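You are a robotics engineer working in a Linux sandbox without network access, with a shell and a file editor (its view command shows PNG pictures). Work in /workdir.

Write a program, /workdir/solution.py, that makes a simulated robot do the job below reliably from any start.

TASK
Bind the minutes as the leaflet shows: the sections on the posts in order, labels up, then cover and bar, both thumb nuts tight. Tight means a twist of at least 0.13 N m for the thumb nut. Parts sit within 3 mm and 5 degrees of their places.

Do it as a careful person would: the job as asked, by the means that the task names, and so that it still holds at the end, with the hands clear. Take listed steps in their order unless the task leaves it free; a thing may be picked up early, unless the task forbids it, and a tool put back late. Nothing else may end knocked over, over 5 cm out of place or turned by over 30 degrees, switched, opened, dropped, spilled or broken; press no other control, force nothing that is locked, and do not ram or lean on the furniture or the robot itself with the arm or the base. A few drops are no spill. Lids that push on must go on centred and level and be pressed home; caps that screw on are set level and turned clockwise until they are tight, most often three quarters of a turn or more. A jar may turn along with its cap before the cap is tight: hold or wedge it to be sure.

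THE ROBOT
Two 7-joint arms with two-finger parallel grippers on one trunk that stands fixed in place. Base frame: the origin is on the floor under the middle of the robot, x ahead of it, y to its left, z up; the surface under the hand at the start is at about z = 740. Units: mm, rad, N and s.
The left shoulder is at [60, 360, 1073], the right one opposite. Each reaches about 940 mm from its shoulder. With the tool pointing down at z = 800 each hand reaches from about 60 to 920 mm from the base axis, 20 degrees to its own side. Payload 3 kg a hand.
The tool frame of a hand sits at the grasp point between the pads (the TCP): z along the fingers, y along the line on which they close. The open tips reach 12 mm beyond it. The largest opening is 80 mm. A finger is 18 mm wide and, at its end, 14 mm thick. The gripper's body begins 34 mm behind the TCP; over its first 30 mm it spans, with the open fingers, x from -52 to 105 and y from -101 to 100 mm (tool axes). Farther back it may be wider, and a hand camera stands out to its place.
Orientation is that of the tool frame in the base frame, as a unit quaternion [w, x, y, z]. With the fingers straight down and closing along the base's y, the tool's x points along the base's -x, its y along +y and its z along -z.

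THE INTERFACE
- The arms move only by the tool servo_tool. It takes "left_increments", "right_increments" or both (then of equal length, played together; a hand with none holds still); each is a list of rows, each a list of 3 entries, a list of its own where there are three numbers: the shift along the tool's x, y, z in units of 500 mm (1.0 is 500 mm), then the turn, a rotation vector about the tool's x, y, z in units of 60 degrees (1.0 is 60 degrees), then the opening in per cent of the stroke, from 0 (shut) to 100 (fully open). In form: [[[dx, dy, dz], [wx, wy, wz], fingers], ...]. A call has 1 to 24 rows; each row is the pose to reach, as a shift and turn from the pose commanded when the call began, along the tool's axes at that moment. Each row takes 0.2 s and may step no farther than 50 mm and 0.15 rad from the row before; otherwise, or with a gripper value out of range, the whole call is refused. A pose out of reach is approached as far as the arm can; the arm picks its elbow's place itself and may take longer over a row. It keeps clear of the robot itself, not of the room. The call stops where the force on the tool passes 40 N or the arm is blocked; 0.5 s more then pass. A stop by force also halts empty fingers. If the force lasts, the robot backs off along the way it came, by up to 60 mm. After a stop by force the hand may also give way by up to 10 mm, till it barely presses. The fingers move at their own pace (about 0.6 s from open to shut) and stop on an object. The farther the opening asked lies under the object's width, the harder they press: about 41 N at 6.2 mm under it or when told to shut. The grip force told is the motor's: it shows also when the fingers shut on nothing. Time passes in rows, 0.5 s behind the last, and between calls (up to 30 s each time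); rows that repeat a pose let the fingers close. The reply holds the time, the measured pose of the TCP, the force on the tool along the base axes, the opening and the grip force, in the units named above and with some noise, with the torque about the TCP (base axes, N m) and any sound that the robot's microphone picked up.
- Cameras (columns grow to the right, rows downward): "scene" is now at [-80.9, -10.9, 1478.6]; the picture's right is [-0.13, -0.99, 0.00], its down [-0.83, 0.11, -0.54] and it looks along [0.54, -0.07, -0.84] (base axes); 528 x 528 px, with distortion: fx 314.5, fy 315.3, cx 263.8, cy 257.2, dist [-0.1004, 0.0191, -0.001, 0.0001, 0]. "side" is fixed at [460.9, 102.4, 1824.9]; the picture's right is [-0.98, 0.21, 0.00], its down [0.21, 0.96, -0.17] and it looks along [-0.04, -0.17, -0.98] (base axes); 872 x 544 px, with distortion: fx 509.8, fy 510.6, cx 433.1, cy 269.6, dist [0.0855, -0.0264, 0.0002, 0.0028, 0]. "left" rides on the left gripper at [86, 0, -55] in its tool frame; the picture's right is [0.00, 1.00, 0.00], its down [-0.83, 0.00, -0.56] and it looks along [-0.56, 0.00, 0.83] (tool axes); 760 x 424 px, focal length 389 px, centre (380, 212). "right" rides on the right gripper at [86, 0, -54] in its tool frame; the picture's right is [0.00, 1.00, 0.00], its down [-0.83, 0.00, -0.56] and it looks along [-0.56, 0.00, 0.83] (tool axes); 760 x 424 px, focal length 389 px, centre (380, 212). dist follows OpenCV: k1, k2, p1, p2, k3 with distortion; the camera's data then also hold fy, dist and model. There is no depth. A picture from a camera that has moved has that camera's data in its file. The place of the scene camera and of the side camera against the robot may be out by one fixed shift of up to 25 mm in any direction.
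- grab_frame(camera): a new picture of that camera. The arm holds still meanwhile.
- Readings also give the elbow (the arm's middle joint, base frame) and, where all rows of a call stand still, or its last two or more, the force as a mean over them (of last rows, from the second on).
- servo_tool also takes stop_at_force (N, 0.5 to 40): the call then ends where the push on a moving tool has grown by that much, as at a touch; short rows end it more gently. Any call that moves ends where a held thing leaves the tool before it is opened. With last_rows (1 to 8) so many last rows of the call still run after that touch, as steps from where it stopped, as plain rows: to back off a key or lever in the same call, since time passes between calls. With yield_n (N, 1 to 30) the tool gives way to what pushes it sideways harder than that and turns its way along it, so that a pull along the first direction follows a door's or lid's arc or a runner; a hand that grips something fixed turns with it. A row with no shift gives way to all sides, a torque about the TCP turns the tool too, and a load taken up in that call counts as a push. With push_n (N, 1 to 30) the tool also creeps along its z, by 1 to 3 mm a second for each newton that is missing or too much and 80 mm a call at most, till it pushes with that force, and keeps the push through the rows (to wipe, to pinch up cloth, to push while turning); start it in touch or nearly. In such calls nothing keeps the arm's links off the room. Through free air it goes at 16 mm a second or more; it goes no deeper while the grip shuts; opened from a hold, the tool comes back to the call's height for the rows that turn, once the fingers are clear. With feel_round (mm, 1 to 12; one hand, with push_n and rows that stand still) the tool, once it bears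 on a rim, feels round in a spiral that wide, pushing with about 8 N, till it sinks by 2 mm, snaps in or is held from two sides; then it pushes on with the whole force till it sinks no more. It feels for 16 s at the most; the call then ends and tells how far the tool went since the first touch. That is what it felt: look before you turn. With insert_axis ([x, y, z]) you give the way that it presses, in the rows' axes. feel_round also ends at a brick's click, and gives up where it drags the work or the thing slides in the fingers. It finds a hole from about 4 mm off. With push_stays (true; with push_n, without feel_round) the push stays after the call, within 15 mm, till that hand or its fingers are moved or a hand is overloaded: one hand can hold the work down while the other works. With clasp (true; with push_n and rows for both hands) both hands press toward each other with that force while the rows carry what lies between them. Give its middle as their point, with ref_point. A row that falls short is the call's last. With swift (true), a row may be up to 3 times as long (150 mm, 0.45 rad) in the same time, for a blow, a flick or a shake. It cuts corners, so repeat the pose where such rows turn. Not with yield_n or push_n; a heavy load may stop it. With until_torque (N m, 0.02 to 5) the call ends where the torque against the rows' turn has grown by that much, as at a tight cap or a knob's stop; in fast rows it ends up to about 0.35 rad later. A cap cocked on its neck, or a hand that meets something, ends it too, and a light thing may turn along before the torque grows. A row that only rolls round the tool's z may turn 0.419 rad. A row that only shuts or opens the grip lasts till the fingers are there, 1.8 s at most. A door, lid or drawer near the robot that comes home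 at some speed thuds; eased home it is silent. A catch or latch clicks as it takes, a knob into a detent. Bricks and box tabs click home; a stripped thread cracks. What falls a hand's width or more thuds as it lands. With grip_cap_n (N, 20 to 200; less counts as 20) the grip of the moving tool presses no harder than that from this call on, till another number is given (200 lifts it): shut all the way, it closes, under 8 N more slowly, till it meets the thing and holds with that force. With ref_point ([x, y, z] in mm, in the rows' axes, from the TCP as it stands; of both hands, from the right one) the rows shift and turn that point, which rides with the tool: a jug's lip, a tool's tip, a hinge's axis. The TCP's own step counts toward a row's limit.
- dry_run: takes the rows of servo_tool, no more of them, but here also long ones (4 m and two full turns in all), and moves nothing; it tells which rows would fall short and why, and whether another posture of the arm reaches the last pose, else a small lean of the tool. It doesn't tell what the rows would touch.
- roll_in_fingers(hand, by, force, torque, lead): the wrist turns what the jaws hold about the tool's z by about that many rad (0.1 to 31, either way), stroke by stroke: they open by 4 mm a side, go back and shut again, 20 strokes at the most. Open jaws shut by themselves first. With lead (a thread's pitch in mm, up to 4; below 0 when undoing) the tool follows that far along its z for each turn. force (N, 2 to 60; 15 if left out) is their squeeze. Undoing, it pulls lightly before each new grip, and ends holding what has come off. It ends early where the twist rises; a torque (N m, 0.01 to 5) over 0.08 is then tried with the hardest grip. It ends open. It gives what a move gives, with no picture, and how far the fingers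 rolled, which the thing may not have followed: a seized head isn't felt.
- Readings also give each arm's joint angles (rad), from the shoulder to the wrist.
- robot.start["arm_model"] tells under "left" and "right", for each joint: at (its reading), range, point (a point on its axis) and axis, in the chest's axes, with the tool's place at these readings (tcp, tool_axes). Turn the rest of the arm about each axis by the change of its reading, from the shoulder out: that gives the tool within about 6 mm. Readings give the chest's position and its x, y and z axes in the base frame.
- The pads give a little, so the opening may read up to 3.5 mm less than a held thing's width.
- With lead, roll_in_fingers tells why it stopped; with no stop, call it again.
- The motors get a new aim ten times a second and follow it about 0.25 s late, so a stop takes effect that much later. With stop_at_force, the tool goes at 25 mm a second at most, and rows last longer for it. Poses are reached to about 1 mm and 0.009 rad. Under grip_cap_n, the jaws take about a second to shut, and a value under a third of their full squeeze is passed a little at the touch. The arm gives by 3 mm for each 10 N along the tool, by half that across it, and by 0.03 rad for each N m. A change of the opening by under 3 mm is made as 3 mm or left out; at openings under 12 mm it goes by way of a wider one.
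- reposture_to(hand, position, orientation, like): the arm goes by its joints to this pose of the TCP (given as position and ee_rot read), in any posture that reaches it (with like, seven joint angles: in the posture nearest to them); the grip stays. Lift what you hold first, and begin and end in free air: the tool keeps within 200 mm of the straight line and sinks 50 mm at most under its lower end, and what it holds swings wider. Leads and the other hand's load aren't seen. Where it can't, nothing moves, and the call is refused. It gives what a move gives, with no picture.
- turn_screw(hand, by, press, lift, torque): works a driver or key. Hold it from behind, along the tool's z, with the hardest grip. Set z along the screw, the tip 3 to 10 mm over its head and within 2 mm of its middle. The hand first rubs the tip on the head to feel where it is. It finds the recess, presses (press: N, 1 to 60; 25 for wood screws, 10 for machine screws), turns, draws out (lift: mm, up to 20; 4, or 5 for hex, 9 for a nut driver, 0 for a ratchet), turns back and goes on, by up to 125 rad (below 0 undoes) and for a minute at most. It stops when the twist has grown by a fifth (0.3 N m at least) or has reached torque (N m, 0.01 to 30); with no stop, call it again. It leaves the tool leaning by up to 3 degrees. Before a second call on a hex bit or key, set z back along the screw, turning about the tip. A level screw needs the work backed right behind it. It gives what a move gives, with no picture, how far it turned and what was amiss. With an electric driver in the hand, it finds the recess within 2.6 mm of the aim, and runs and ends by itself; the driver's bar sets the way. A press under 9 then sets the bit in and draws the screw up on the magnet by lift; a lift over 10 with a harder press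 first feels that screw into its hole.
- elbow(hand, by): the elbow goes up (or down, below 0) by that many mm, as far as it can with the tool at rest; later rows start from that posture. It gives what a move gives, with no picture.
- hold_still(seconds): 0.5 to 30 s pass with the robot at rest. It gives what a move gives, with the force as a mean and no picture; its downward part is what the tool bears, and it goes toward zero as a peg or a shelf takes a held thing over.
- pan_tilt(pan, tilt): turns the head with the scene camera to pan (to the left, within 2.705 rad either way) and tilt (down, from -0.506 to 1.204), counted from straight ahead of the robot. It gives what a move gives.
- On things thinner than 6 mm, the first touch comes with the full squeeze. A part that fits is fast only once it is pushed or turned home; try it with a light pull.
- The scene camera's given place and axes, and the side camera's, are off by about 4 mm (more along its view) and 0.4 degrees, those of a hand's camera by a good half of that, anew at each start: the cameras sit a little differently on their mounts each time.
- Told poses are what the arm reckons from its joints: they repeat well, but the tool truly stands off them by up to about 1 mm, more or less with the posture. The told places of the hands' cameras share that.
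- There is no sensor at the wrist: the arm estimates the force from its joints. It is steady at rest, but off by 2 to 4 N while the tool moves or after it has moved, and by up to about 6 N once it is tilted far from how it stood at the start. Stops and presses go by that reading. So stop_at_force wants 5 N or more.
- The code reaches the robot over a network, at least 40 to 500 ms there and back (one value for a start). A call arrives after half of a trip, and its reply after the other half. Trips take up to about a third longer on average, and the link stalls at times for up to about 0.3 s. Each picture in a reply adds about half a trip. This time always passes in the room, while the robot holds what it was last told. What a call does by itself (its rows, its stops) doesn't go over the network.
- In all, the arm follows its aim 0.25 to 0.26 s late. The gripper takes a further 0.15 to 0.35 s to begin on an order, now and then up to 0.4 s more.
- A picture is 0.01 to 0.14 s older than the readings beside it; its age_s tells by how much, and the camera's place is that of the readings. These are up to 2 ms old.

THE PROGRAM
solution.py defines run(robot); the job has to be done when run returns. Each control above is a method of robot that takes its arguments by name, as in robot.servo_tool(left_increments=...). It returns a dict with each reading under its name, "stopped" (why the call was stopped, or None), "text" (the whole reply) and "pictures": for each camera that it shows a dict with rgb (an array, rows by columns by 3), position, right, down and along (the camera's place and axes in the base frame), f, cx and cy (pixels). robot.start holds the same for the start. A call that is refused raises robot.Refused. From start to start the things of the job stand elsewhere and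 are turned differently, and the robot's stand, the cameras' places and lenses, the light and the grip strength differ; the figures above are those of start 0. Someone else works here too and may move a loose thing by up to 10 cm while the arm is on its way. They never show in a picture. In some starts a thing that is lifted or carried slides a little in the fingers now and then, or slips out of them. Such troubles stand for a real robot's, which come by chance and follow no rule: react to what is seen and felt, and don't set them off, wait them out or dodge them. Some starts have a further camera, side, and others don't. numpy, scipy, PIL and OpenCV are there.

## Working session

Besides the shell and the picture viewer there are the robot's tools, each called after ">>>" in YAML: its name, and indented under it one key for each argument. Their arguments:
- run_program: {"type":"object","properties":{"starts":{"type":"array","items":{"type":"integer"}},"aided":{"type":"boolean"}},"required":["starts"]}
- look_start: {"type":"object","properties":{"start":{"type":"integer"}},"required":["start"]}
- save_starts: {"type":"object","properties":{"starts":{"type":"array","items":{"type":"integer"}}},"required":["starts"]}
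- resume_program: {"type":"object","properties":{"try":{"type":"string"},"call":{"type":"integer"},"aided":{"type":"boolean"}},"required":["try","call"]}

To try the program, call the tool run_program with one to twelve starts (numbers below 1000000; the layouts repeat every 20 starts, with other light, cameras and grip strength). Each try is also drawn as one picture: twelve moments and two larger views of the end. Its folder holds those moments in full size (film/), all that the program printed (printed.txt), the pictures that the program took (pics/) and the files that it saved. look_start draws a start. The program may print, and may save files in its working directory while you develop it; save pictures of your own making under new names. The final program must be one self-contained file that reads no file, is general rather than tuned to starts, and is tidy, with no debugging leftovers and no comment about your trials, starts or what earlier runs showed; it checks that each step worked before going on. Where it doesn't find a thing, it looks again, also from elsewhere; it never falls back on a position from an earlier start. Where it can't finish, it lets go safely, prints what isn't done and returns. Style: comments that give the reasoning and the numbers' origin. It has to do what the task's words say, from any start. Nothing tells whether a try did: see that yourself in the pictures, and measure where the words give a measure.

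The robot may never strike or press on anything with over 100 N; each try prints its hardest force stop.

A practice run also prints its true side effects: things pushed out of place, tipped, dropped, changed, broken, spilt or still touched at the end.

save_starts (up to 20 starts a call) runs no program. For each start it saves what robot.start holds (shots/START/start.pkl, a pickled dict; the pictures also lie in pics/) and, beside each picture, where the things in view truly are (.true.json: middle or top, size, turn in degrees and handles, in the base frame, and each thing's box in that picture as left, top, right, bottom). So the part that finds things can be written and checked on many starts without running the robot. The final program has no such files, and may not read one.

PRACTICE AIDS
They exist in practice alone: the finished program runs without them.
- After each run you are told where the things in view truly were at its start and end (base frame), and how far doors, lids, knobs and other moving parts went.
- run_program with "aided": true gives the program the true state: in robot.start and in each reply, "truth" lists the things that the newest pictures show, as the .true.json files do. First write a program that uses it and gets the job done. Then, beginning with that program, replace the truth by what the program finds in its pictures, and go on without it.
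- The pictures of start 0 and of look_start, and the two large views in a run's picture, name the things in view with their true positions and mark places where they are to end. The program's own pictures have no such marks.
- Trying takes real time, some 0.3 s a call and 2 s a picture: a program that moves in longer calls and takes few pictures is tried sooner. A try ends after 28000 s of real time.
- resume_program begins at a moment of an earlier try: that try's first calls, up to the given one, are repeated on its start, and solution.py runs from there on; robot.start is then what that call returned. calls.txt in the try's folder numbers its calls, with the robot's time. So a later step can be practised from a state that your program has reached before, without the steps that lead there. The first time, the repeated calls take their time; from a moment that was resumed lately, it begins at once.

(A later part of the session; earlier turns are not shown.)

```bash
                self.measure_posts()
                self.top = below
        return False

    def bind(self, colour):
        hand, grip = self.right, None
        for _ in range(8):
            try:
                if not hand.holding:
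                    self.make_room()
                    self.left.travel(*self.watch_pose(), 0.0, settle=3)
                    grip = self.take_from_slot(colour)
                    if grip is None:
                        raise Trouble(f"the {colour} sheet is not in its slot")
                if self.hook(grip, thickness_of(colour)):
                    self.lower()
                    if self.is_threaded(colour):
                        self.top, self.stack = colour, self.stack + thickness_of(colour)
                        del self.slots[colour]
                        return
                else:
                    print("HOOK FAILED")  # DBG
                    hand.lift(45, step=12.0)
                    hand.go(hand.p + self.posts.R @ [0, -50, 40])
                    self.measure_posts()
            except Dropped:
                print("DROPPED")  # DBG
        raise Trouble(f"the {colour} sheet did not go on the posts")

    def push_home(self):
        """Two fingertips push the filled binder by its spine, back to where it lay."""
        P, hand, way = self.posts, self.left, self.home.R @ Y
        distance, touch = self.home.local(P.origin)[1], POST_TO_SPINE - 2 + FINGER[0] / 2
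        if distance > 10:
            hand.travel(P.at(0, touch + 10, -16), P.R @ ACROSS, P.origin[2] + 45)
            hand.go(P.origin + (touch - distance) * way - 16 * Z, self.home.R @ ACROSS, step=8.0)
            self.posts = Frame(hand.p - touch * way + 16 * Z, self.home.yaw)
            hand.follow([(hand.p + 8 * way, hand.R), (hand.p + 8 * way + 80 * Z, hand.R)])
        self.measure_posts(8.0)
E
cat > src/g_nuts.py <<'E'


class Job(Sheets):
    """The bar and the nuts, and the whole job in its order."""

    def set_down(self, spot):
        """Puts what the left hand holds down, with the TCP at `spot`."""
        hand = self.left
        hand.travel(spot + 12 * Z, hand.R, self.floor + LOW)
        hand.lift(-11.5, step=4.0, settle=1, stop_at_force=10)
        hand.release(hand.opening + 16)
        hand.lift(40)

    def sink_on_posts(self, touch):
        """Lowers the held part by 4.6 mm from `touch`, where it meets the tips' level. If it bears
        on a tip instead, it feels round for the hole. Returns whether it is on."""
        hand = self.left
        hand.go(touch + 3 * Z, step=8.0, settle=2, stop_at_force=12)
        hand.go(touch - 4.6 * Z, step=1.0, settle=1, stop_at_force=12)
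        print("sunk", hand.p_now - touch, hand.force)  # DBG
        if hand.p_now[2] > touch[2] - 2:
            hand.play([(hand.p, hand.R)] * 2, push_n=8, feel_round=4)
            hand.sync()
            print("felt", hand.p_now - touch, hand.reply["text"][-300:])  # DBG
        return hand.p_now[2] < touch[2] - 2

    # ------------------------------------------------------------ bar

    def see_pair(self, view, guess, find, reach):
        """The frame between two holes or tips that lie level at the height of `guess`, or None."""
        found = [find(view, point, reach) for point in guess.points(PAIR)]
        a, b = view.on_plane(np.array([pixel for pixel, _ in found]), guess.origin)
        print("pair", guess.local((a + b) / 2).round(1), round(np.linalg.norm(b - a), 1), [round(s, 2) for _, s in found])  # DBG
        if min(score for _, score in found) < 0.4 or abs(np.linalg.norm(b - a) - POST_GAP) > 1.5:
            return None
        return Frame((a + b) / 2, np.degrees(np.arctan2(*(b - a)[1::-1])))

    def pick_bar(self):
        """Takes the bar between its holes. Returns the TCP's place in the bar's frame, or None."""
        hand = self.left
        hand.asked = BAR[1] + 14
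        B = self.see_pair(self.look_close(self.bar.origin, self.bar.R @ DOWN), self.bar, find_hole, 5.0)
        if B is None:
            return None
        hand.go(B.at(0, 0, 20), B.R @ DOWN)
        hand.go(B.at(0, 0, 4.5), step=8.0, settle=3, stop_at_force=10)
        if not hand.grip(BAR[1]):
            hand.release(BAR[1] + 14)
            return None
        grip = B.local(hand.p_now) * [1, 0, 1]          # the closing fingers centre the bar
        hand.lift(70, step=15.0)
        return grip

    def lay_bar(self):
        hand = self.left
        for attempt in range(6):
            if attempt:
                self.find_bar()
                self.measure_posts()
            close = self.look_close(self.posts.origin, self.posts.R @ DOWN)
            self.posts = P = self.see_pair(close, self.posts, find_tip, 3.0) or self.posts
            try:
                grip = self.pick_bar()
                if grip is None:
                    continue
                touch = P.at(*grip) + BAR_T * Z
                hand.travel(touch + 20 * Z, P.R @ DOWN, self.floor + LOW)
                if not self.sink_on_posts(touch):
                    self.set_down(self.rests.at(*grip))
                    continue
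                hand.release(BAR[1] + 16)
                hand.lift(50)
            except Dropped:
                print("DROPPED")  # DBG
            hand.asked = 80.0
            if self.bar_is_on():
                self.bar = None
                return
        raise Trouble("the bar did not go on the posts")

    def bar_is_on(self):
        view = self.measure_posts()
        strips = find_bars(view, self.floor + self.stack + BAR_T)
        return any(np.linalg.norm(self.posts.local(strip.origin)[:2]) < 5
                   and abs(strip.yaw - self.posts.yaw) < 4 for strip in strips)

    # ------------------------------------------------------------ nuts

    def pick_nut(self, top):
        """Takes a loose nut. Returns the way from its top to the TCP, or None."""
        hand, others = self.left, [other for other in self.nuts if other is not top]
        R = next((R for R in self.nut_grips(top, others)[:25] if hand.reaches(top, R)), None)
        if R is None:
            raise Trouble("a thumb nut lies out of reach")
        hand.asked = 2 * NUT_R + 16
        top = self.see_nut(self.look_close(top, R), top)
        if top is None:
            return None
        hand.go(top + 20 * Z)
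        hand.go(top + NUT_GRIP * Z, step=8.0, settle=3, stop_at_force=10)
        if not hand.grip(2 * NUT_R):
            hand.release(2 * NUT_R + 16)
            return None
        grip = hand.p_now - top
        grip -= R[:, 1] * (grip @ R[:, 1])              # the closing fingers centre the nut
        print("nut grip", hand.opening, grip, hand.reply["left_grasp_force"])  # DBG
        self.nuts = others
        hand.go(np.r_[hand.p[:2], self.floor + LOW], step=15.0)
        return grip

    def put_nut_aside(self, grip):
        """Sets the held nut down on the free board beyond the bar."""
        spots = [self.rests.at(x, y, NUT_H - BAR_TOP) for y in (100, 150) for x in (0, -65, 65)]
        spot = next(s for s in spots if all(np.linalg.norm(s - top) > 60 for top in self.nuts))
        self.set_down(spot + grip)
        self.nuts.append(spot)

    def clear_nuts(self):
        """Moves nuts out of the back's way and from beside the bar's middle."""
        for _ in range(8):
            in_way = [top for top, (x, y, _) in zip(self.nuts, self.rests.local(self.nuts))
                      if (abs(x) < 135 and y < 0) or np.hypot(x, y) < 55]
            if not in_way:
                return
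            try:
                grip = self.pick_nut(in_way[0])
                if grip is not None:
                    self.put_nut_aside(grip)
                    continue
            except Dropped:
                print("DROPPED")  # DBG
            self.find_nuts()
        raise Trouble("a thumb nut could not be moved out of the way")

    def set_nut(self, end):
        """Sets a nut on one post, where it sinks by 4.5 mm to the thread's start. Returns that tip."""
        hand = self.left
        for attempt in range(6):
            if attempt:
                self.measure_posts()
            if attempt or not self.nuts:
                self.find_nuts()
            try:
                grip = self.pick_nut(self.nuts[0])
                if grip is None:
                    continue
                tip = self.posts.points(PAIR)[end]
                view = self.look_close(tip, hand.R)
                pixel, score = find_tip(view, tip, 4.0)
                print("tip", view.on_plane(pixel, tip) - tip, round(score, 2))  # DBG
                tip = view.on_plane(pixel, tip)
                if score > 0.4 and not hand.go(tip + grip + (NUT_H + 12) * Z):
                    if self.sink_on_posts(tip + grip + NUT_H * Z):
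                        hand.release(2 * NUT_R + 14)
                        self.nut_on[end] = True
                        return tip
                self.put_nut_aside(grip)
            except Dropped:
                print("DROPPED")  # DBG
        raise Trouble("a thumb nut did not go on its post")

    def stroke(self, axis):
        """One clockwise stroke of 240 degrees, about the nut's place `axis`. Returns the twist at
        its end, or None if no nut was between the fingers."""
        hand = self.left

        def roll(*yaws):
            return hand.follow([(hand.p, self.home.R @ rot(Z, yaw) @ DOWN) for yaw in yaws], turn=0.4, settle=1)
        if roll(-70, 50):
            return None
        # At 32 N the pads slip on the knurl at about 0.3 N m: well tight, and safe for the thread.
        hand.fingers(0.0, grip_cap_n=32)
        if abs(hand.opening - 2 * NUT_R) > 4 or hand.go(axis) or roll(-70, -190):
            return None
        # The torque reading has an offset, so the twist is what vanishes when the fingers open.
        held, gripped = hand.reply["left_moment"][2], abs(hand.opening - 2 * NUT_R) < 4
        hand.fingers(2 * NUT_R + 14)
        print("%.2f" % (held - hand.reply["left_moment"][2]), end=" ")  # DBG
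        return held - hand.reply["left_moment"][2] if gripped else None

    def screw_down(self, end, tip):
        """The thread takes about seven turns. The nut is tight once two strokes in a row end with
        more than the twist asked for."""
        hand, firm = self.left, 0
        above = (self.stack + BAR_T + NUT_H + 4.5 - POST_H) * Z     # the pads hold the nut all the way down
        hand.go(tip + above, self.home.R @ rot(Z, -70) @ DOWN, step=5.0)
        for _ in range(20):
            twist = self.stroke(tip + above)
            if twist is None:
                hand.release(2 * NUT_R + 24)
                self.leave_nut()
                tip = self.see_set_nut(end)
                hand.asked = 2 * NUT_R + 14
                hand.travel(tip + above, self.home.R @ rot(Z, -70) @ DOWN, self.floor + LOW, step=15.0)
            firm = firm + 1 if twist is not None and twist > TIGHT + 0.02 else 0
            if firm == 2:
                self.leave_nut()
                return
        raise Trouble("a thumb nut did not get tight")

    def leave_nut(self):
        hand = self.left
        hand.follow([(hand.p + 50 * Z, hand.R), (hand.p + 50 * Z, self.home.R @ ACROSS)], grip_cap_n=200)

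    def see_set_nut(self, end):
        """Finds the binder anew, then the nut on one of its posts. Returns that post's tip."""
        self.find_binder()
        tip = self.posts.points(PAIR)[end]
        top = tip + 6 * Z                               # halfway between a loose nut's top and a tight one's
        view = self.look_from(self.left, top + 150 * Z, top, self.posts.R @ Y, self.floor + 200, settle=3)
        seen, score = fit_nut(view, top, 12.0)
        if score < 0.25:
            raise Trouble("a thumb nut is not on its post")
        self.posts = Frame(self.posts.origin + seen - top, self.posts.yaw)
        return tip + seen - top

    # ------------------------------------------------------------ all of it

    def prepare(self):
        self.park(self.right)
        self.left.fingers(80.0)
        for _ in range(3):
            self.find_binder()
            if self.calibrate():
                break
        else:
            raise Trouble("the posts could not be measured")
        self.home = self.posts
        order = self.read_order()
        print(order)  # DBG
        self.find_bar()
        self.rests = self.bar
        self.find_nuts()
        self.clear_nuts()
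        self.read_rack()
        self.measure_posts()
        return order

    def steps(self):
        """Does the job, and yields the name of each step when it is done."""
        for colour in self.prepare():
            print("---", colour)  # DBG
            self.bind(colour)
        yield "the sections"
        self.bind("navy")
        self.park(self.right)
        self.push_home()
        yield "the cover"
        self.lay_bar()
        yield "the bar"
        for end, name in enumerate(("the first thumb nut", "the second thumb nut")):
            self.screw_down(end, self.set_nut(end))
            yield name

    def clear_hands(self):
        """Sets down what is still held where the hand is, opens, and moves both hands away."""
        for hand in (self.left, self.right):
            try:
                if hand.holding:
                    hand.go(np.r_[hand.p[:2], self.floor + FINGER_TIP], step=10.0, stop_at_force=6)
            except Dropped:
                pass
            hand.release(min(hand.opening + 16, 80.0))
            self.park(hand)
E
cat > src/z_run.py <<'E'


def run(robot):
    job = Job(robot)
    left = ["the sections", "the cover", "the bar", "the first thumb nut", "the second thumb nut"]
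    try:
        for step in job.steps():
            left.remove(step)
        print("The minutes are bound and both thumb nuts are tight.")
    except (Trouble, robot.Refused) as why:
        print(f"Stopped: {why}. Not done: {', '.join(left)}.")
    finally:
        try:
            job.clear_hands()
        except (Trouble, robot.Refused) as why:
            print(f"The hands may not be clear: {why}.")
E
sed -i 's/^BOARD_Z = 749.0 .*/BOARD_T = 9.0\nBOARD_Z = 740.0 + BOARD_T           # on the table; refined from the post tips/' src/a_core.py
cat > mk.sh <<'E'
#!/bin/sh
# usage: mk.sh [experiment]; without one, the final program
cd /workdir
if [ -n "$1" ]; then cat src/[a-y]_*.py tools/dev.py tools/$1.py > solution.py; else cat src/[a-z]_*.py | grep -v '# DBG$' > solution.py; fi
python -m py_compile solution.py
E
cat > tools/x6.py <<'E'
import builtins
_out = []
def print(*a, end='\n'): _out.append(' '.join(str(x) for x in a) + end)
def run(robot):
    robot = Logged(robot); job = Job(robot)
    try:
        for s in job.steps(): print('STEP', s, robot.n)
        print('DONE')
        job.left.asked = 80.; job.left.travel(*job.watch_pose(), job.floor + 120); job.left.look()
    except Exception as e:
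        print('FAILED at call', robot.n, traceback.format_exc()[-300:])
    try: save(job, 'end')
    except Exception as e: builtins.print(e)
    try: job.clear_hands()
    except Exception as e: print('clear', repr(e))
    robot.dump()
    open('out.txt', 'w').write(''.join(_out)); builtins.print(''.join(_out)[-300:])
E
cat > tools/t17.py <<'E'
import sys; sys.path.insert(0,'tools')
from al import *
order=['orange','purple','blue','green','yellow','red','navy']
for d in sorted(glob.glob('runs/02[46]_start*')):
    st=pickle.load(open(d+'/end.pkl','rb')); mount=st['arms'][0][3]; fl=st['floor']
    for e,f in grabs(d):
        w=e['where']
        if 'survey_left' in w:
            v=lp(f,mount); t=truth(e,'clamp bar')
            if 0: continue
            o=[(np.round(s.origin[:2]-t[0]['centre'][:2]).tolist(),[round(find_hole(v,h,4.0)[1],2) for h in s.points(PAIR)]) for s in find_bars(v,fl+16)]
            print(d[5:],'bar',o[:1],[x for x in o if abs(x[0][0])+abs(x[0][1])>10][:2],'nuts',[round(fit_nut(v,n,2)[1],2) for n in find_nuts(v,fl+14)])
        if w==['pick_nut','look_close']:
            v=lp(f,mount); c=e['reply']['truth']; 
            ns=find_nuts(v,fl+14)
            if not ns: print('NO NUT',f); continue
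            n=min(ns,key=lambda n:np.linalg.norm(n-v.position))
            print('   close',[round(fit_nut(v,v.on_plane(v.project(n),n+dz*Z),2)[1],2) for dz in (0,-9,-4,4,9)])
        if 'measure_posts' in w:
            v=lp(f,mount); t=truth(e,'binder back')[0]; P=Frame([t['centre'][0],t['centre'][1]+62,fl+50],t['yaw']+90)
            on=[x for x in e['reply']['truth'] if ('section' in x['name'] or 'cover' in x['name']) and x['tilt']<10]
            if len(on)!=7: continue
            px=np.array([find_tip(v,top,4.0,P.R@X)[0] for top in P.points(PAIR)]); a,b=v.on_plane(px,P.origin); P=Frame((a+b)/2,np.degrees(np.arctan2(*(b-a)[1::-1])))
            print(lies_flat(v,Frame(P.at(0,0,-14),P.yaw),'navy'))
E
python tools/t17.py 2>&1 | uniq | cut -c1-200
```

```text
024_start3 bar [([-2.0, 1.0], [0.77, 0.74])] [] nuts [np.float64(0.75), np.float64(0.73)]
024_start3 bar [([-2.0, 1.0], [0.75, 0.71])] [] nuts [np.float64(0.75), np.float64(0.72)]
   close [np.float64(0.75), np.float64(0.48), np.float64(0.58), np.float64(0.81), np.float64(0.61)]
flat [-0.08  0.16] 0.64 0.57
False
flat [-0.08  0.16] 0.65 0.71
True
flat [-0.08  0.16] 0.65 0.57
False
   close [np.float64(0.65), np.float64(0.42), np.float64(0.52), np.float64(0.68), np.float64(0.52)]
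   close [np.float64(0.66), np.float64(0.43), np.float64(0.53), np.float64(0.67), np.float64(0.52)]
024_start4 bar [([-0.0, 0.0], [0.77, 0.74])] [([-219.0, -258.0], [0.15, 0.15])] nuts [np.float64(0.7), np.float64(0.77)]
024_start4 bar [([-0.0, 0.0], [0.78, 0.75])] [([-219.0, -258.0], [0.2, 0.16])] nuts [np.float64(0.7), np.float64(0.77)]
   close [np.float64(0.67), np.float64(0.44), np.float64(0.56), np.float64(0.69), np.float64(0.52)]
   close [np.float64(0.69), np.float64(0.42), np.float64(0.53), np.float64(0.72), np.float64(0.5)]
flat [-0.1   0.17] 0.64 0.71
True
flat [-0.11  0.2 ] 0.72 0.86
True
flat [-0.11  0.2 ] 0.74 0.43
False
   close [np.float64(0.65), np.float64(0.43), np.float64(0.53), np.float64(0.67), np.float64(0.48)]
   close [np.float64(0.64), np.float64(0.43), np.float64(0.52), np.float64(0.66), np.float64(0.48)]
026_start10 bar [([-2.0, -1.0], [0.77, 0.74])] [([-217.0, -272.0], [0.43, 0.37])] nuts [np.float64(0.73), np.float64(0.72)]
026_start10 bar [([-2.0, -0.0], [0.77, 0.75])] [] nuts [np.float64(0.73), np.float64(0.72)]
   close [np.float64(0.68), np.float64(0.45), np.float64(0.55), np.float64(0.73), np.float64(0.57)]
026_start11 bar [([0.0, -2.0], [0.79, 0.74])] [] nuts [np.float64(0.71), np.float64(0.73)]
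026_start11 bar [([0.0, -2.0], [0.75, 0.75])] [] nuts [np.float64(0.71), np.float64(0.73)]
026_start12 bar [([0.0, -1.0], [0.78, 0.79])] [] nuts [np.float64(0.7), np.float64(0.8)]
026_start12 bar [([0.0, -1.0], [0.77, 0.76])] [] nuts [np.float64(0.69), np.float64(0.79)]
   close [np.float64(0.63), np.float64(0.41), np.float64(0.51), np.float64(0.65), np.float64(0.49)]
026_start14 bar [([-1.0, -0.0], [0.7, 0.69])] [] nuts [np.float64(0.65), np.float64(0.66)]
026_start14 bar [([-1.0, 0.0], [0.7, 0.7])] [] nuts [np.float64(0.66), np.float64(0.66)]
   close [np.float64(0.64), np.float64(0.43), np.float64(0.53), np.float64(0.7), np.float64(0.58)]
026_start5 bar [([0.0, 0.0], [0.76, 0.73])] [] nuts [np.float64(0.74), np.float64(0.8)]
026_start5 bar [([0.0, 0.0], [0.76, 0.73])] [] nuts [np.float64(0.75), np.float64(0.8)]
   close [np.float64(0.71), np.float64(0.46), np.float64(0.56), np.float64(0.73), np.float64(0.52)]
   close [np.float64(0.61), np.float64(0.42), np.float64(0.52), np.float64(0.62), np.float64(0.47)]
flat [-0.    0.13] 0.63 0.57
False
flat [-0.07  0.23] 0.81 1.0
True
flat [-0.08  0.24] 0.79 1.0
True
   close [np.float64(0.62), np.float64(0.42), np.float64(0.52), np.float64(0.61), np.float64(0.44)]
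026_start6 bar [([0.0, -1.0], [0.77, 0.75])] [([-217.0, 156.0], [0.28, 0.27])] nuts [np.float64(0.71), np.float64(0.73)]
026_start6 bar [([0.0, -1.0], [0.73, 0.75])] [([-216.0, 155.0], [0.3, 0.32])] nuts [np.float64(0.71), np.float64(0.73)]
   close [np.float64(0.63), np.float64(0.43), np.float64(0.53), np.float64(0.67), np.float64(0.48)]
026_start7 bar [([1.0, 1.0], [0.78, 0.74])] [([-218.0, -257.0], [0.21, 0.17])] nuts [np.float64(0.7), np.float64(0.72)]
026_start7 bar [([1.0, 1.0], [0.78, 0.73])] [([-218.0, -257.0], [0.19, 0.19])] nuts [np.float64(0.7), np.float64(0.72)]
   close [np.float64(0.68), np.float64(0.46), np.float64(0.57), np.float64(0.71), np.float64(0.55)]
026_start8 bar [([-1.0, 0.0], [0.78, 0.71])] [] nuts [np.float64(0.68), np.float64(0.7)]
026_start8 bar [([-0.0, 1.0], [0.78, 0.75])] [] nuts [np.float64(0.68), np.float64(0.7)]
026_start9 bar [([-2.0, 2.0], [0.73, 0.74])] [] nuts [np.float64(0.64), np.float64(0.67)]
026_start9 bar [([-1.0, 2.0], [0.72, 0.74])] [] nuts [np.float64(0.64), np.float64(0.67)]
   close [np.float64(0.69), np.float64(0.45), np.float64(0.56), np.float64(0.75), np.float64(0.63)]
026_start9 bar [([-2.0, 2.0], [0.73, 0.73])] [] nuts [np.float64(0.64), np.float64(0.67)]
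   close [np.float64(0.61), np.float64(0.42), np.float64(0.51), np.float64(0.66), np.float64(0.51)]
   close [np.float64(0.63), np.float64(0.43), np.float64(0.52), np.float64(0.67), np.float64(0.54)]
```

```bash
cd /workdir && ls && cat mk.sh && wc -l src/*.py && cat src/a_core.py
```

```text
__pycache__
mk.sh
pics
runs
shots
solution.py
src
start0
tmp
tools
#!/bin/sh
# usage: mk.sh [experiment]; without one, the final program
cd /workdir
if [ -n "$1" ]; then cat src/[a-y]_*.py tools/dev.py tools/$1.py > solution.py; else cat src/[a-z]_*.py | grep -v '# DBG$' > solution.py; fi
python -m py_compile solution.py
  223 src/a_core.py
   52 src/b_see.py
  224 src/c_find.py
  266 src/d_job.py
  162 src/f_sheets.py
  264 src/g_nuts.py
   16 src/z_run.py
 1207 total
import cv2
import numpy as np
from scipy import ndimage
from scipy.optimize import least_squares, linear_sum_assignment
from scipy.spatial.transform import Rotation

X, Y, Z = np.eye(3)
DOWN = np.diag([-1.0, 1.0, -1.0])   # fingers down, closing along y, camera toward the robot

# Sizes of the kit in mm, as measured from pictures. Heights count from the board's top.
BOARD_T = 9.0
BOARD_Z = 740.0 + BOARD_T           # on the table; refined from the post tips
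PLATE = (216.0, 152.0)              # back and cover: along the spine, across it
PLATE_T, SECTION_T = 3.0, 5.0
SECTION_LENGTH, SECTION_HEIGHT = 210.0, 150.0
HOLE_TO_EDGE = 138.0                # from the line of the holes to the far edge, in all sheets
POST_TO_SPINE, POST_GAP, POST_H = 14.0, 80.0, 50.0
POST_R, POST_TOP_R, POST_CHAMFER = 2.5, 1.6, 1.4
HOLE_R = 2.8
BAR, BAR_T, BAR_TOP = (180.0, 20.0), 4.0, 16.0
NUT_R, NUT_H, NUT_HOLE_R = 12.0, 14.0, 2.5
SLOT_PITCH, TAB_WIDTH = 39.0, 35.0
LEAFLET_NORMAL = np.array([-0.82, 0.0, 0.57])   # it leans back by 35 degrees
SECTIONS = 6
PAIR = np.array([[-POST_GAP / 2, 0, 0], [POST_GAP / 2, 0, 0]])   # two posts or holes, from their middle


class Trouble(Exception):
    """A step failed in a way that the program cannot mend."""


class Dropped(Exception):
    """What a hand held has slipped out of it."""


# ---------------------------------------------------------------- geometry

def rot(axis, degrees):
    return Rotation.from_rotvec(np.radians(degrees) * np.asarray(axis, float)).as_matrix()


def unit(v):
    return np.asarray(v, float) / np.linalg.norm(v)


def angle_between(R0, R1):
    return float(np.linalg.norm(Rotation.from_matrix(R0.T @ R1).as_rotvec()))


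class Frame:
    """A level frame: an origin and a turn about the vertical, in degrees."""

    def __init__(self, origin, yaw=0.0):
        self.origin, self.yaw = np.array(origin, float), float(yaw)
        self.R = rot(Z, yaw)

    def at(self, x, y=0.0, z=0.0):
        return self.origin + self.R @ np.array([x, y, z], float)

    def points(self, local):
        return self.origin + np.asarray(local, float) @ self.R.T

    def local(self, p):
        return (np.asarray(p, float) - self.origin) @ self.R


# ---------------------------------------------------------------- pictures

def tint(rgb):
    """Log of red and of blue over green: a colour apart from its brightness."""
    rgb = np.log(np.asarray(rgb, np.float32) + 4.0)
    return rgb[..., ::2] - rgb[..., 1:2]


class View:
    """One picture with its camera. `mount` corrects the told place (3 mm, 3 rad, camera axes)."""

    def __init__(self, picture, mount=np.zeros(6)):
        self.picture = picture
        self.rgb = np.asarray(picture["rgb"], np.float32)
        self.smooth = cv2.GaussianBlur(self.rgb, (0, 0), 0.6)
        self.red, self.blue = np.moveaxis(tint(self.smooth), -1, 0)
        self.light = self.smooth.mean(-1)
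        self.f = np.array([picture["f"], picture.get("fy", picture["f"])], float)
        self.c = np.array([picture["cx"], picture["cy"]], float) - 0.5   # pixel centres
        self.told_axes = np.array([picture[k] for k in ("right", "down", "along")], float).T
        self.told_position = np.array(picture["position"], float)
        self.set_mount(mount)

    def set_mount(self, mount):
        self.position = self.told_position + self.told_axes @ mount[:3]
        self.axes = self.told_axes @ Rotation.from_rotvec(mount[3:]).as_matrix()

    def project(self, points):
        q = (np.asarray(points, float) - self.position) @ self.axes
        return q[..., :2] / np.maximum(q[..., 2:], 1e-3) * self.f + self.c

    def ray(self, pixels):
        q = (np.asarray(pixels, float) - self.c) / self.f
        return np.concatenate([q, np.ones(q.shape[:-1] + (1,))], -1) @ self.axes.T

    def on_plane(self, pixels, point, normal=Z):
        d = self.ray(pixels)
        return self.position + d * ((point - self.position) @ normal / (d @ normal))[..., None]

    def sample(self, points, image=None):
        """Colours at 3D points (an array of rows by columns); NaN outside the picture."""
        uv = self.project(points).astype(np.float32)
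        return cv2.remap(self.rgb if image is None else image, uv[..., 0], uv[..., 1],
                         cv2.INTER_LINEAR, borderValue=(np.nan,) * 4)


# ---------------------------------------------------------------- arms

CAMERA_AT = np.array([86.0, 0.0, -55.0])                    # in the tool frame
CAMERA_AXES = rot(Y, -34.2) @ rot(Z, 90)                    # right, down, along in the tool frame


def camera_pose(eye, target, right):
    """The tool pose that puts the hand camera at `eye`, looking at `target`."""
    along = unit(np.asarray(target, float) - eye)
    right = unit(right - along * (right @ along))
    R = np.array([right, np.cross(along, right), along]).T @ CAMERA_AXES.T
    return eye - R @ CAMERA_AT, R


class Arm:
    """One arm. Rows count from the commanded pose, so that pose is tracked beside the measured one."""

    def __init__(self, robot, side):
        self.robot, self.side = robot, side
        self.mount, self.holding = np.zeros(6), False
        self.read(robot.start)
        self.sync()
        self.asked = float(np.clip(self.opening, 0, 80))

    def read(self, reply):
        w, x, y, z = reply[self.side + "_ee_rot"]
        self.R_now = Rotation.from_quat([x, y, z, w]).as_matrix()
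        self.p_now = np.array(reply[self.side + "_position"], float)
        self.force = np.array(reply[self.side + "_force"], float)
        self.opening = float(reply[self.side + "_opening"])
        self.reply = reply
        return reply

    def sync(self):
        self.p, self.R = self.p_now.copy(), self.R_now.copy()

    def rows(self, poses, openings):
        return [[(self.R.T @ (p - self.p) / 500).tolist(),
                 (Rotation.from_matrix(self.R.T @ R).as_rotvec() / (np.pi / 3)).tolist(),
                 opening / 0.8] for (p, R), opening in zip(poses, openings)]

    def play(self, poses, openings=None, **options):
        """Runs poses as rows; returns why it stopped, or None."""
        openings = [self.asked] * len(poses) if openings is None else list(openings)
        for i in range(0, len(poses), 24):
            part = poses[i:i + 24]
            rows = self.rows(part, openings[i:i + 24])
            self.read(self.robot.servo_tool(**{self.side + "_increments": rows}, **options))
            self.p, self.R = np.array(part[-1][0], float), part[-1][1]
            self.asked = float(openings[i:i + 24][-1])
            if self.holding and (self.opening < 1.0 or "left the tool" in (self.reply["stopped"] or "")):
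                self.holding = False
                self.sync()
                raise Dropped
            # The arm gives by 3 mm for 10 N; what is beyond that, it could not reach.
            short = (np.linalg.norm(self.p_now - self.p) > 3 + 0.3 * np.linalg.norm(self.force)
                     or angle_between(self.R_now, self.R) > 0.08)
            if self.reply["stopped"] or short:
                self.sync()
                return self.reply["stopped"] or "fell short"
        return None

    def steps(self, way, step, turn):
        poses, (p0, R0) = [], (self.p, self.R)
        for p, R in way:
            w = Rotation.from_matrix(R0.T @ R).as_rotvec()
            n = max(1, int(np.ceil(max(np.linalg.norm(p - p0) / step, np.linalg.norm(w) / turn))))
            poses += [(p0 + (p - p0) * k / n, R0 @ Rotation.from_rotvec(w * k / n).as_matrix())
                      for k in range(1, n + 1)]
            p0, R0 = p, R
        return poses

    def follow(self, way, step=40.0, turn=0.13, settle=0, **options):
        """Straight lines through (position, orientation) pairs; `settle` repeats the last row."""
        poses = self.steps(way, step, turn)
        return self.play(poses + poses[-1:] * settle, **options)

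    def go(self, p, R=None, **options):
        return self.follow([(np.array(p, float), self.R if R is None else R)], **options)

    def travel(self, p, R, height, exact=True, **options):
        """Up to `height` if it is lower, over, and down to the pose. If `exact`, it has to get there."""
        top = max(height, p[2])
        way = [(np.r_[self.p[:2], top], self.R)] if self.p[2] < top - 1 else []
        stopped = self.follow(way + [(np.r_[p[:2], top], R), (np.array(p, float), R)], **options)
        if stopped and self.go(p, R, step=20.0, settle=2) and exact:
            raise Trouble(f"the {self.side} hand did not get to {np.round(p)}: {stopped}")

    def reaches(self, p, R):
        reply = self.robot.dry_run(**{self.side + "_increments": self.rows([(p, R)], [self.asked])})
        return "short" not in reply["text"]

    def lift(self, by, **options):
        return self.go(self.p + by * Z, **options)

    def fingers(self, opening, rows=2, **options):
        return self.play([(self.p, self.R)] * rows, [opening] * rows, **options)

    def grip(self, width):
        """Shuts the fingers. They hold the thing if they stop near its width; the pads give a little."""
        self.fingers(0.0, rows=4)
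        self.holding = max(width - 4.0, 1.0) < self.opening < width + 2.0
        return self.holding

    def release(self, opening):
        self.holding = False
        self.fingers(opening, rows=3)

    def look(self):
        reply = self.robot.grab_frame(camera=self.side)
        return View(reply["pictures"][self.side], self.mount)
```

```bash
cd /workdir && cat src/b_see.py src/c_find.py
```

```text
# ---------------------------------------------------------------- outlines

def circle(centre, radius, axes=np.eye(3), count=48):
    a = np.linspace(0, 2 * np.pi, count, endpoint=False)
    return centre + radius * (np.outer(np.cos(a), axes[:, 0]) + np.outer(np.sin(a), axes[:, 1]))


def outline(view, points, count=72):
    """Evenly spaced pixels round the silhouette of a convex body, and their outward normals."""
    hull = cv2.convexHull(view.project(points).astype(np.float32))[:, 0].astype(float)
    hull = np.vstack([hull, hull[:1]])
    run = np.r_[0, np.cumsum(np.linalg.norm(np.diff(hull, axis=0), axis=1))]
    s = np.linspace(0, run[-1], count, endpoint=False)
    pixels = np.column_stack([np.interp(s, run, hull[:, k]) for k in (0, 1)])
    along = np.roll(pixels, -1, 0) - np.roll(pixels, 1, 0)
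    normals = along[:, ::-1] * [1, -1] / np.linalg.norm(along, axis=1)[:, None]
    return pixels, normals * np.sign(np.sum(normals * (pixels - pixels.mean(0))))


def colours_at(image, pixels):
    flat = np.asarray(pixels, float).reshape(-1, 2)[:, ::-1].T
    found = [ndimage.map_coordinates(image[..., k], flat, order=1, mode="nearest") for k in range(3)]
    return np.stack(found, -1).reshape(np.shape(pixels)[:-1] + (3,))


def outline_score(image, pixels, normals, shifts):
    """How well an outline fits at each shift, from 0 to 1: a step across it, calm just outside."""
    at = pixels + np.asarray(shifts, float)[..., None, :]
    inner, outer, near, far = (colours_at(image, at + t * normals) for t in (-1.0, 1.0, 3.0, 8.0))
    step, *unrest = (np.linalg.norm(outer - other, axis=-1) for other in (inner, near, far))
    return np.mean(step / (step + 0.8 * sum(unrest) + 8.0), -1)


def fit_outline(image, pixels, normals, reach):
    """The shift in pixels, at most `reach`, that lays an outline on the picture's edges, and its score."""
    grid = np.stack(np.mgrid[-reach:reach + 1, -reach:reach + 1], -1).reshape(-1, 2).astype(float)
    scores = outline_score(image, pixels, normals, grid)
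    shift, score = grid[np.argmax(scores)], float(scores.max())
    # To a fraction of a pixel: along each normal, the edge is where the colour has gone half the
    # way from the outside's. Blur makes things look a little larger or smaller, so the size is free.
    t, fit = np.arange(3.0, -1.6, -0.25), np.r_[shift, 0.0]
    for _ in range(3):
        across = colours_at(image, pixels[:, None] + fit[:2] + (t + fit[2])[:, None] * normals[:, None])
        change = np.linalg.norm(across - across[:, :3].mean(1, keepdims=True), axis=-1)
        change = np.maximum.accumulate(change, axis=1) + 1e-6 * np.arange(len(t))
        edge = np.array([np.interp(c[-1] / 2, c, t) for c in change])
        trust = change[:, -1] / (change[:, -1] + 12.0)
        fit = fit + least_squares(lambda s: np.r_[trust * (normals @ s[:2] + s[2] - edge), 0.5 * (fit[2] + s[2])],
                                  np.zeros(3), loss="soft_l1", f_scale=0.3).x
    return fit[:2], score


# ---------------------------------------------------------------- finding the parts

def patches(view, mask, z):
    """The mask's patches laid on the level plane z, each as (frame, length, width, filled share)."""
    mask = cv2.morphologyEx(mask.astype(np.uint8), cv2.MORPH_OPEN, np.ones((3, 3), np.uint8))
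    for contour in cv2.findContours(mask, cv2.RETR_EXTERNAL, cv2.CHAIN_APPROX_NONE)[0]:
        if len(contour) < 20 or view.ray(contour[:, 0])[:, 2].max() > -0.2:
            continue
        points = view.on_plane(contour[:, 0], z * Z)[:, :2].astype(np.float32)
        middle, (a, b), yaw = cv2.minAreaRect(points)
        yaw = (yaw + (0 if a >= b else 90) + 90) % 180 - 90
        yield Frame([*middle, z], yaw), max(a, b), min(a, b), cv2.contourArea(points) / max(a * b, 1)


# The direction of each colour in the plane of tint(), in degrees; they lie 26 or more apart.
HUES = {"red": -15, "orange": -58, "yellow": -84, "green": -128, "blue": 151, "purple": 48, "navy": 100}


def hue_gaps(red, blue):
    """Degrees between a tint and each of HUES, along the last axis."""
    hue = np.degrees(np.arctan2(blue, red))[..., None]
    return np.abs((hue - np.array(list(HUES.values())) + 180) % 360 - 180)


def coloured(red, blue, colour, level):
    """Where tints are of one of HUES, and stronger than `level`."""
    nearest = np.argmin(hue_gaps(red, blue), -1)
    return (nearest == list(HUES).index(colour)) & (np.hypot(red, blue) > level)


def sheet_masks(view, colour):
    """Masks of a sheet's colour, at several levels since light and cameras differ. Navy is too
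    weak a colour for a steady hue; the blue section has far less red in it."""
    if colour == "navy":
        return ((view.blue > level) & (view.red > -0.5) for level in (0.12, 0.05, 0.2, -0.02))
    return (coloured(view.red, view.blue, colour, level) for level in (0.5, 0.35, 0.65, 0.25))


def find_spine(view, colour, z):
    """The middle of the left long edge of a sheet that lies level, as a frame. A section is 6 mm
    shorter than the cover, and its tab makes it 9 mm wider."""
    for mask in sheet_masks(view, colour):
        for frame, length, width, filled in patches(view, mask, z):
            if abs(length - PLATE[0]) < 14 and abs(width - PLATE[1]) < 14 and filled > 0.8:
                return Frame(frame.at(0, width / 2), frame.yaw)
    return None


def lies_flat(view, top, colour):
    """Whether a sheet lies on the posts with its label up. `top` is the frame between the posts
    where its upper face should be; a sheet that hangs 4 mm higher seems to end short of the spine."""
    def tints(xs, ys):
        return tint(view.sample(top.points([[[x, y, 0] for x in xs] for y in ys]), view.smooth)).reshape(-1, 2)
    face = tints(range(-100, 101, 5), range(-132, -19, 4))
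    own = np.nanmedian(face, 0)
    on_face, at_spine = (np.mean(np.linalg.norm(t - own, axis=1) < 0.4 * np.linalg.norm(own) + 0.04)
                         for t in (face, tints((-80, -60, -20, 0, 20, 60, 80), [9.5])))
    print("flat", own, round(on_face, 2), round(at_spine, 2))  # DBG
    # The label covers a fifth of the face.
    return hue_gaps(*own)[list(HUES).index(colour)] < 35 and 0.55 < on_face < 0.93 and at_spine > 0.7


def find_bars(view, z):
    """What may be the bar: grey strips, lighter than the board and less yellow than the rests."""
    grey = (np.abs(view.red) < 0.25) & (view.blue > -0.25) & (view.blue < 0.12)
    for level in np.median(view.light) * np.array([1.3, 1.15, 1.5, 1.0, 1.8, 2.3]):
        for frame, length, width, filled in patches(view, grey & (view.light > level), z):
            if abs(length - BAR[0]) < 14 and abs(width - BAR[1]) < 6 and filled > 0.75:
                yield frame


def pixels_per_mm(view, point):
    return view.f[0] / ((point - view.position) @ view.axes[:, 2])


def find_hole(view, centre, reach_mm, radius=HOLE_R, axes=np.eye(3)):
    """The pixel of a round hole's middle, sought round the guess `centre`, and the fit's score."""
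    pixels, normals = outline(view, circle(centre, radius, axes), 36)
    shift, score = fit_outline(view.smooth, pixels, normals, int(np.ceil(reach_mm * pixels_per_mm(view, centre))))
    return view.project(centre) + shift, score


def find_tip(view, top, reach_mm, stripes=None):
    """The same for the top of a post, by the silhouette of its bright, threaded end. Edges behind
    it that run in the direction `stripes`, such as a label's, are taken out of the picture first."""
    body = np.vstack([circle(top, POST_TOP_R), circle(top - POST_CHAMFER * Z, POST_R),
                      circle(top - 8 * Z, POST_R)])
    pixels, normals = outline(view, body)
    aim, image = view.project(top), view.smooth
    keep = normals @ unit(view.project(top - Z) - aim) < 0.35
    if stripes is not None:
        step, size = view.project(top + stripes) - aim, image.shape[1::-1]
        beside = [cv2.warpAffine(image, np.column_stack([np.eye(2), mm * step]), size) for mm in (-13, -7, 7, 13)]
        image = image - np.median(beside + [image], 0)
    shift, score = fit_outline(image, pixels[keep], normals[keep],
                               int(np.ceil(reach_mm * pixels_per_mm(view, top))))
    return aim + shift, score


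def fit_nut(view, top, reach_mm):
    """The middle of a nut's top face near the guess `top`, and the fit's score. It is 0 unless
    there is a yellowish disc with a dark hole."""
    for reach in (reach_mm, 1.5):
        pixels, normals = outline(view, np.vstack([circle(top, NUT_R), circle(top - NUT_H * Z, NUT_R)]))
        aim = view.project(top)
        keep = normals @ (view.project(top - Z) - aim) <= 0.02
        hole = outline(view, circle(top, NUT_HOLE_R), 24)
        shift, score = fit_outline(view.smooth, np.vstack([pixels[keep], hole[0]]),
                                   np.vstack([normals[keep], hole[1]]),
                                   int(np.ceil(reach * pixels_per_mm(view, top))))
        top = view.on_plane(aim + shift, top)
    face = view.sample(circle(top, 0.6 * NUT_R)[None], view.smooth)[0]
    middle = view.sample(circle(top, 0.7)[None], view.smooth)[0]
    is_nut = np.mean(tint(face)[:, 1] < -0.3) > 0.9 and middle.mean() < 0.8 * face.mean()
    return top, score * is_nut


def find_nuts(view, z):
    """The tops of the nuts that lie flat, laid on the level plane z."""
    found, brass = [], (view.blue < -0.55) & (view.red > 0.0) & (view.red < 0.5)
    for frame, length, width, _ in patches(view, brass, z):
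        if 16 < width < 36 and length < 56:
            top, score = fit_nut(view, frame.origin, 10.0)
            if score > 0.2 and all(np.linalg.norm(top - other) > NUT_R for other in found):
                found.append(top)
    return found


def triangulate(views, pixels):
    """The point nearest to the rays through one pixel of each view."""
    across = [np.eye(3) - np.outer(d, d) for d in (unit(v.ray(at)) for v, at in zip(views, pixels))]
    return np.linalg.solve(sum(across), sum(a @ v.position for a, v in zip(across, views)))


def fit_pair(view, pixels, middle, axes):
    """Two holes or tips from their pixels. Their known gap gives the distance; they may be turned
    about the z of `axes`. Returns their middle and that turn in degrees."""
    def miss(q):
        return (view.project(q[:3] + PAIR @ (axes @ rot(Z, q[3])).T) - pixels).ravel()
    q = least_squares(miss, np.r_[middle, 0.0]).x
    return q[:3], float(q[3])


def read_leaflet(view, foot):
    """The sections' colours in the leaflet's order, or None. `foot` is a frame on the line before
    which the leaflet stands. Each step draws the new sheet in full colour, the older ones pale."""
    rows, columns = np.indices(view.light.shape)
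    pixels = np.dstack([columns, rows])
    behind = foot.local(view.on_plane(pixels, foot.at(0, 0, SECTION_HEIGHT + 15)))[..., 0] > -25
    strength, name = np.hypot(view.red, view.blue), np.argmin(hue_gaps(view.red, view.blue), -1)
    places = []
    for k in range(SECTIONS):
        mask = behind & (name == k) & (strength > 0.3)
        if mask.sum() < 200:
            return None
        mask = ndimage.binary_opening(mask & (strength > 0.7 * np.percentile(strength[mask], 90)))
        labels, count = ndimage.label(mask)
        largest = labels == 1 + np.argmax(np.bincount(labels.ravel(), minlength=2)[1:])
        if count == 0 or largest.sum() < 150:
            return None
        page = view.on_plane(pixels[largest].mean(0), foot.at(40), foot.R @ LEAFLET_NORMAL)
        places.append(foot.local(page)[1:] * [-1, 1])          # to the right and up, for a reader
    # The six steps fill two rows of three; the page may stand askew, so find the rows' slope first.
    def rows_at(turn):
        turned = np.array(places) @ rot(Z, turn)[:2, :2]
        by_height = np.argsort(-turned[:, 1]).reshape(2, 3)
        spread = np.ptp(turned[by_height, 1], axis=1).max()
        return spread, [k for row in by_height for k in row[np.argsort(turned[row, 0])]]
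    spread, order = min(rows_at(turn) for turn in range(-25, 26))
    return [list(HUES)[k] for k in order] if spread < 20 else None


def edge_map(view, frame, reach_x, reach_y, navy=False):
    """How well the top edge of an upright sheet fits at each place of a level frame, from 0 to 1.
    A section shows its white pages there, the cover its navy. Returns ys, xs and the map."""
    length, width = (PLATE[0], PLATE_T) if navy else (SECTION_LENGTH, SECTION_T)
    half = int(length / 4)
    xs = 2.0 * np.arange(-half - reach_x // 2, half + reach_x // 2 + 1)
    ys = 0.5 * np.arange(-2 * reach_y - 20, 2 * reach_y + 21)
    grid = frame.points(np.dstack([*np.meshgrid(xs, ys), np.zeros((len(ys), len(xs)))]))
    level = view.sample(grid, 100 * view.blue if navy else view.smooth.min(-1))
    side = int(width + 3)
    ridge = np.nan_to_num(np.minimum(level - np.roll(level, side, 0), level - np.roll(level, -side, 0)))
    ridge = np.maximum(ridge, 0) / (np.abs(ridge) + 12.0)
    fit = ndimage.uniform_filter(ndimage.uniform_filter1d(ridge, 3, 0), (int(2 * width) - 3, 2 * half + 1))
    return ys[20:-20], xs[half:-half], fit[20:-20, half:-half]


def find_edge(view, guess, reach_x, reach_y, navy=False):
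    """The frame at the middle of one sheet's top edge, and the fit's score."""
    best = None
    for turn in (0.0, -1.0, 1.0):
        frame = Frame(guess.origin, guess.yaw + turn)
        ys, xs, fit = edge_map(view, frame, reach_x, reach_y, navy)
        i, j = np.unravel_index(np.argmax(fit), fit.shape)
        if best is None or fit[i, j] > best[1] + 0.02:
            best = Frame(frame.at(xs[j], ys[i]), frame.yaw), float(fit[i, j])
    return best


def find_edges(view, guess):
    """The top edges of all sections in the rack, the nearest to the binder first."""
    best = 0.0, []
    for turn in np.arange(-12.0, 12.1, 1.0):
        frame = Frame(guess.origin, guess.yaw + turn)
        ys, xs, fit = edge_map(view, frame, 100, 220)
        profile = fit.max(1)
        peaks = np.flatnonzero((profile == ndimage.maximum_filter1d(profile, 81)) & (profile > 0.3))
        peaks = np.sort(peaks[np.argsort(-profile[peaks])[:SECTIONS]])[::-1]
        if profile[peaks].sum() > best[0]:
            best = profile[peaks].sum(), [Frame(frame.at(xs[np.argmax(fit[i])], ys[i]), frame.yaw) for i in peaks]
    return best[1]


def face_and_tab(view, edge):
    """From the label's side: the tint of a section's face, and the x of its index tab's middle."""
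    xs = np.arange(-100.0, 101.0, 2.0)
    face, above = (view.sample(edge.points([[[x, SECTION_T / 2, z] for x in xs] for z in zs]), view.smooth)
                   for zs in ((-6, -9, -12), (5, 6.5, 8)))
    colour = np.nanmedian(tint(face).reshape(-1, 2), 0)
    gap = np.nan_to_num(np.linalg.norm(tint(above) - colour, axis=-1).mean(0), nan=1.0)
    return colour, xs[np.argmin(ndimage.uniform_filter1d(gap, int(TAB_WIDTH / 2), mode="constant", cval=1.0))]
```

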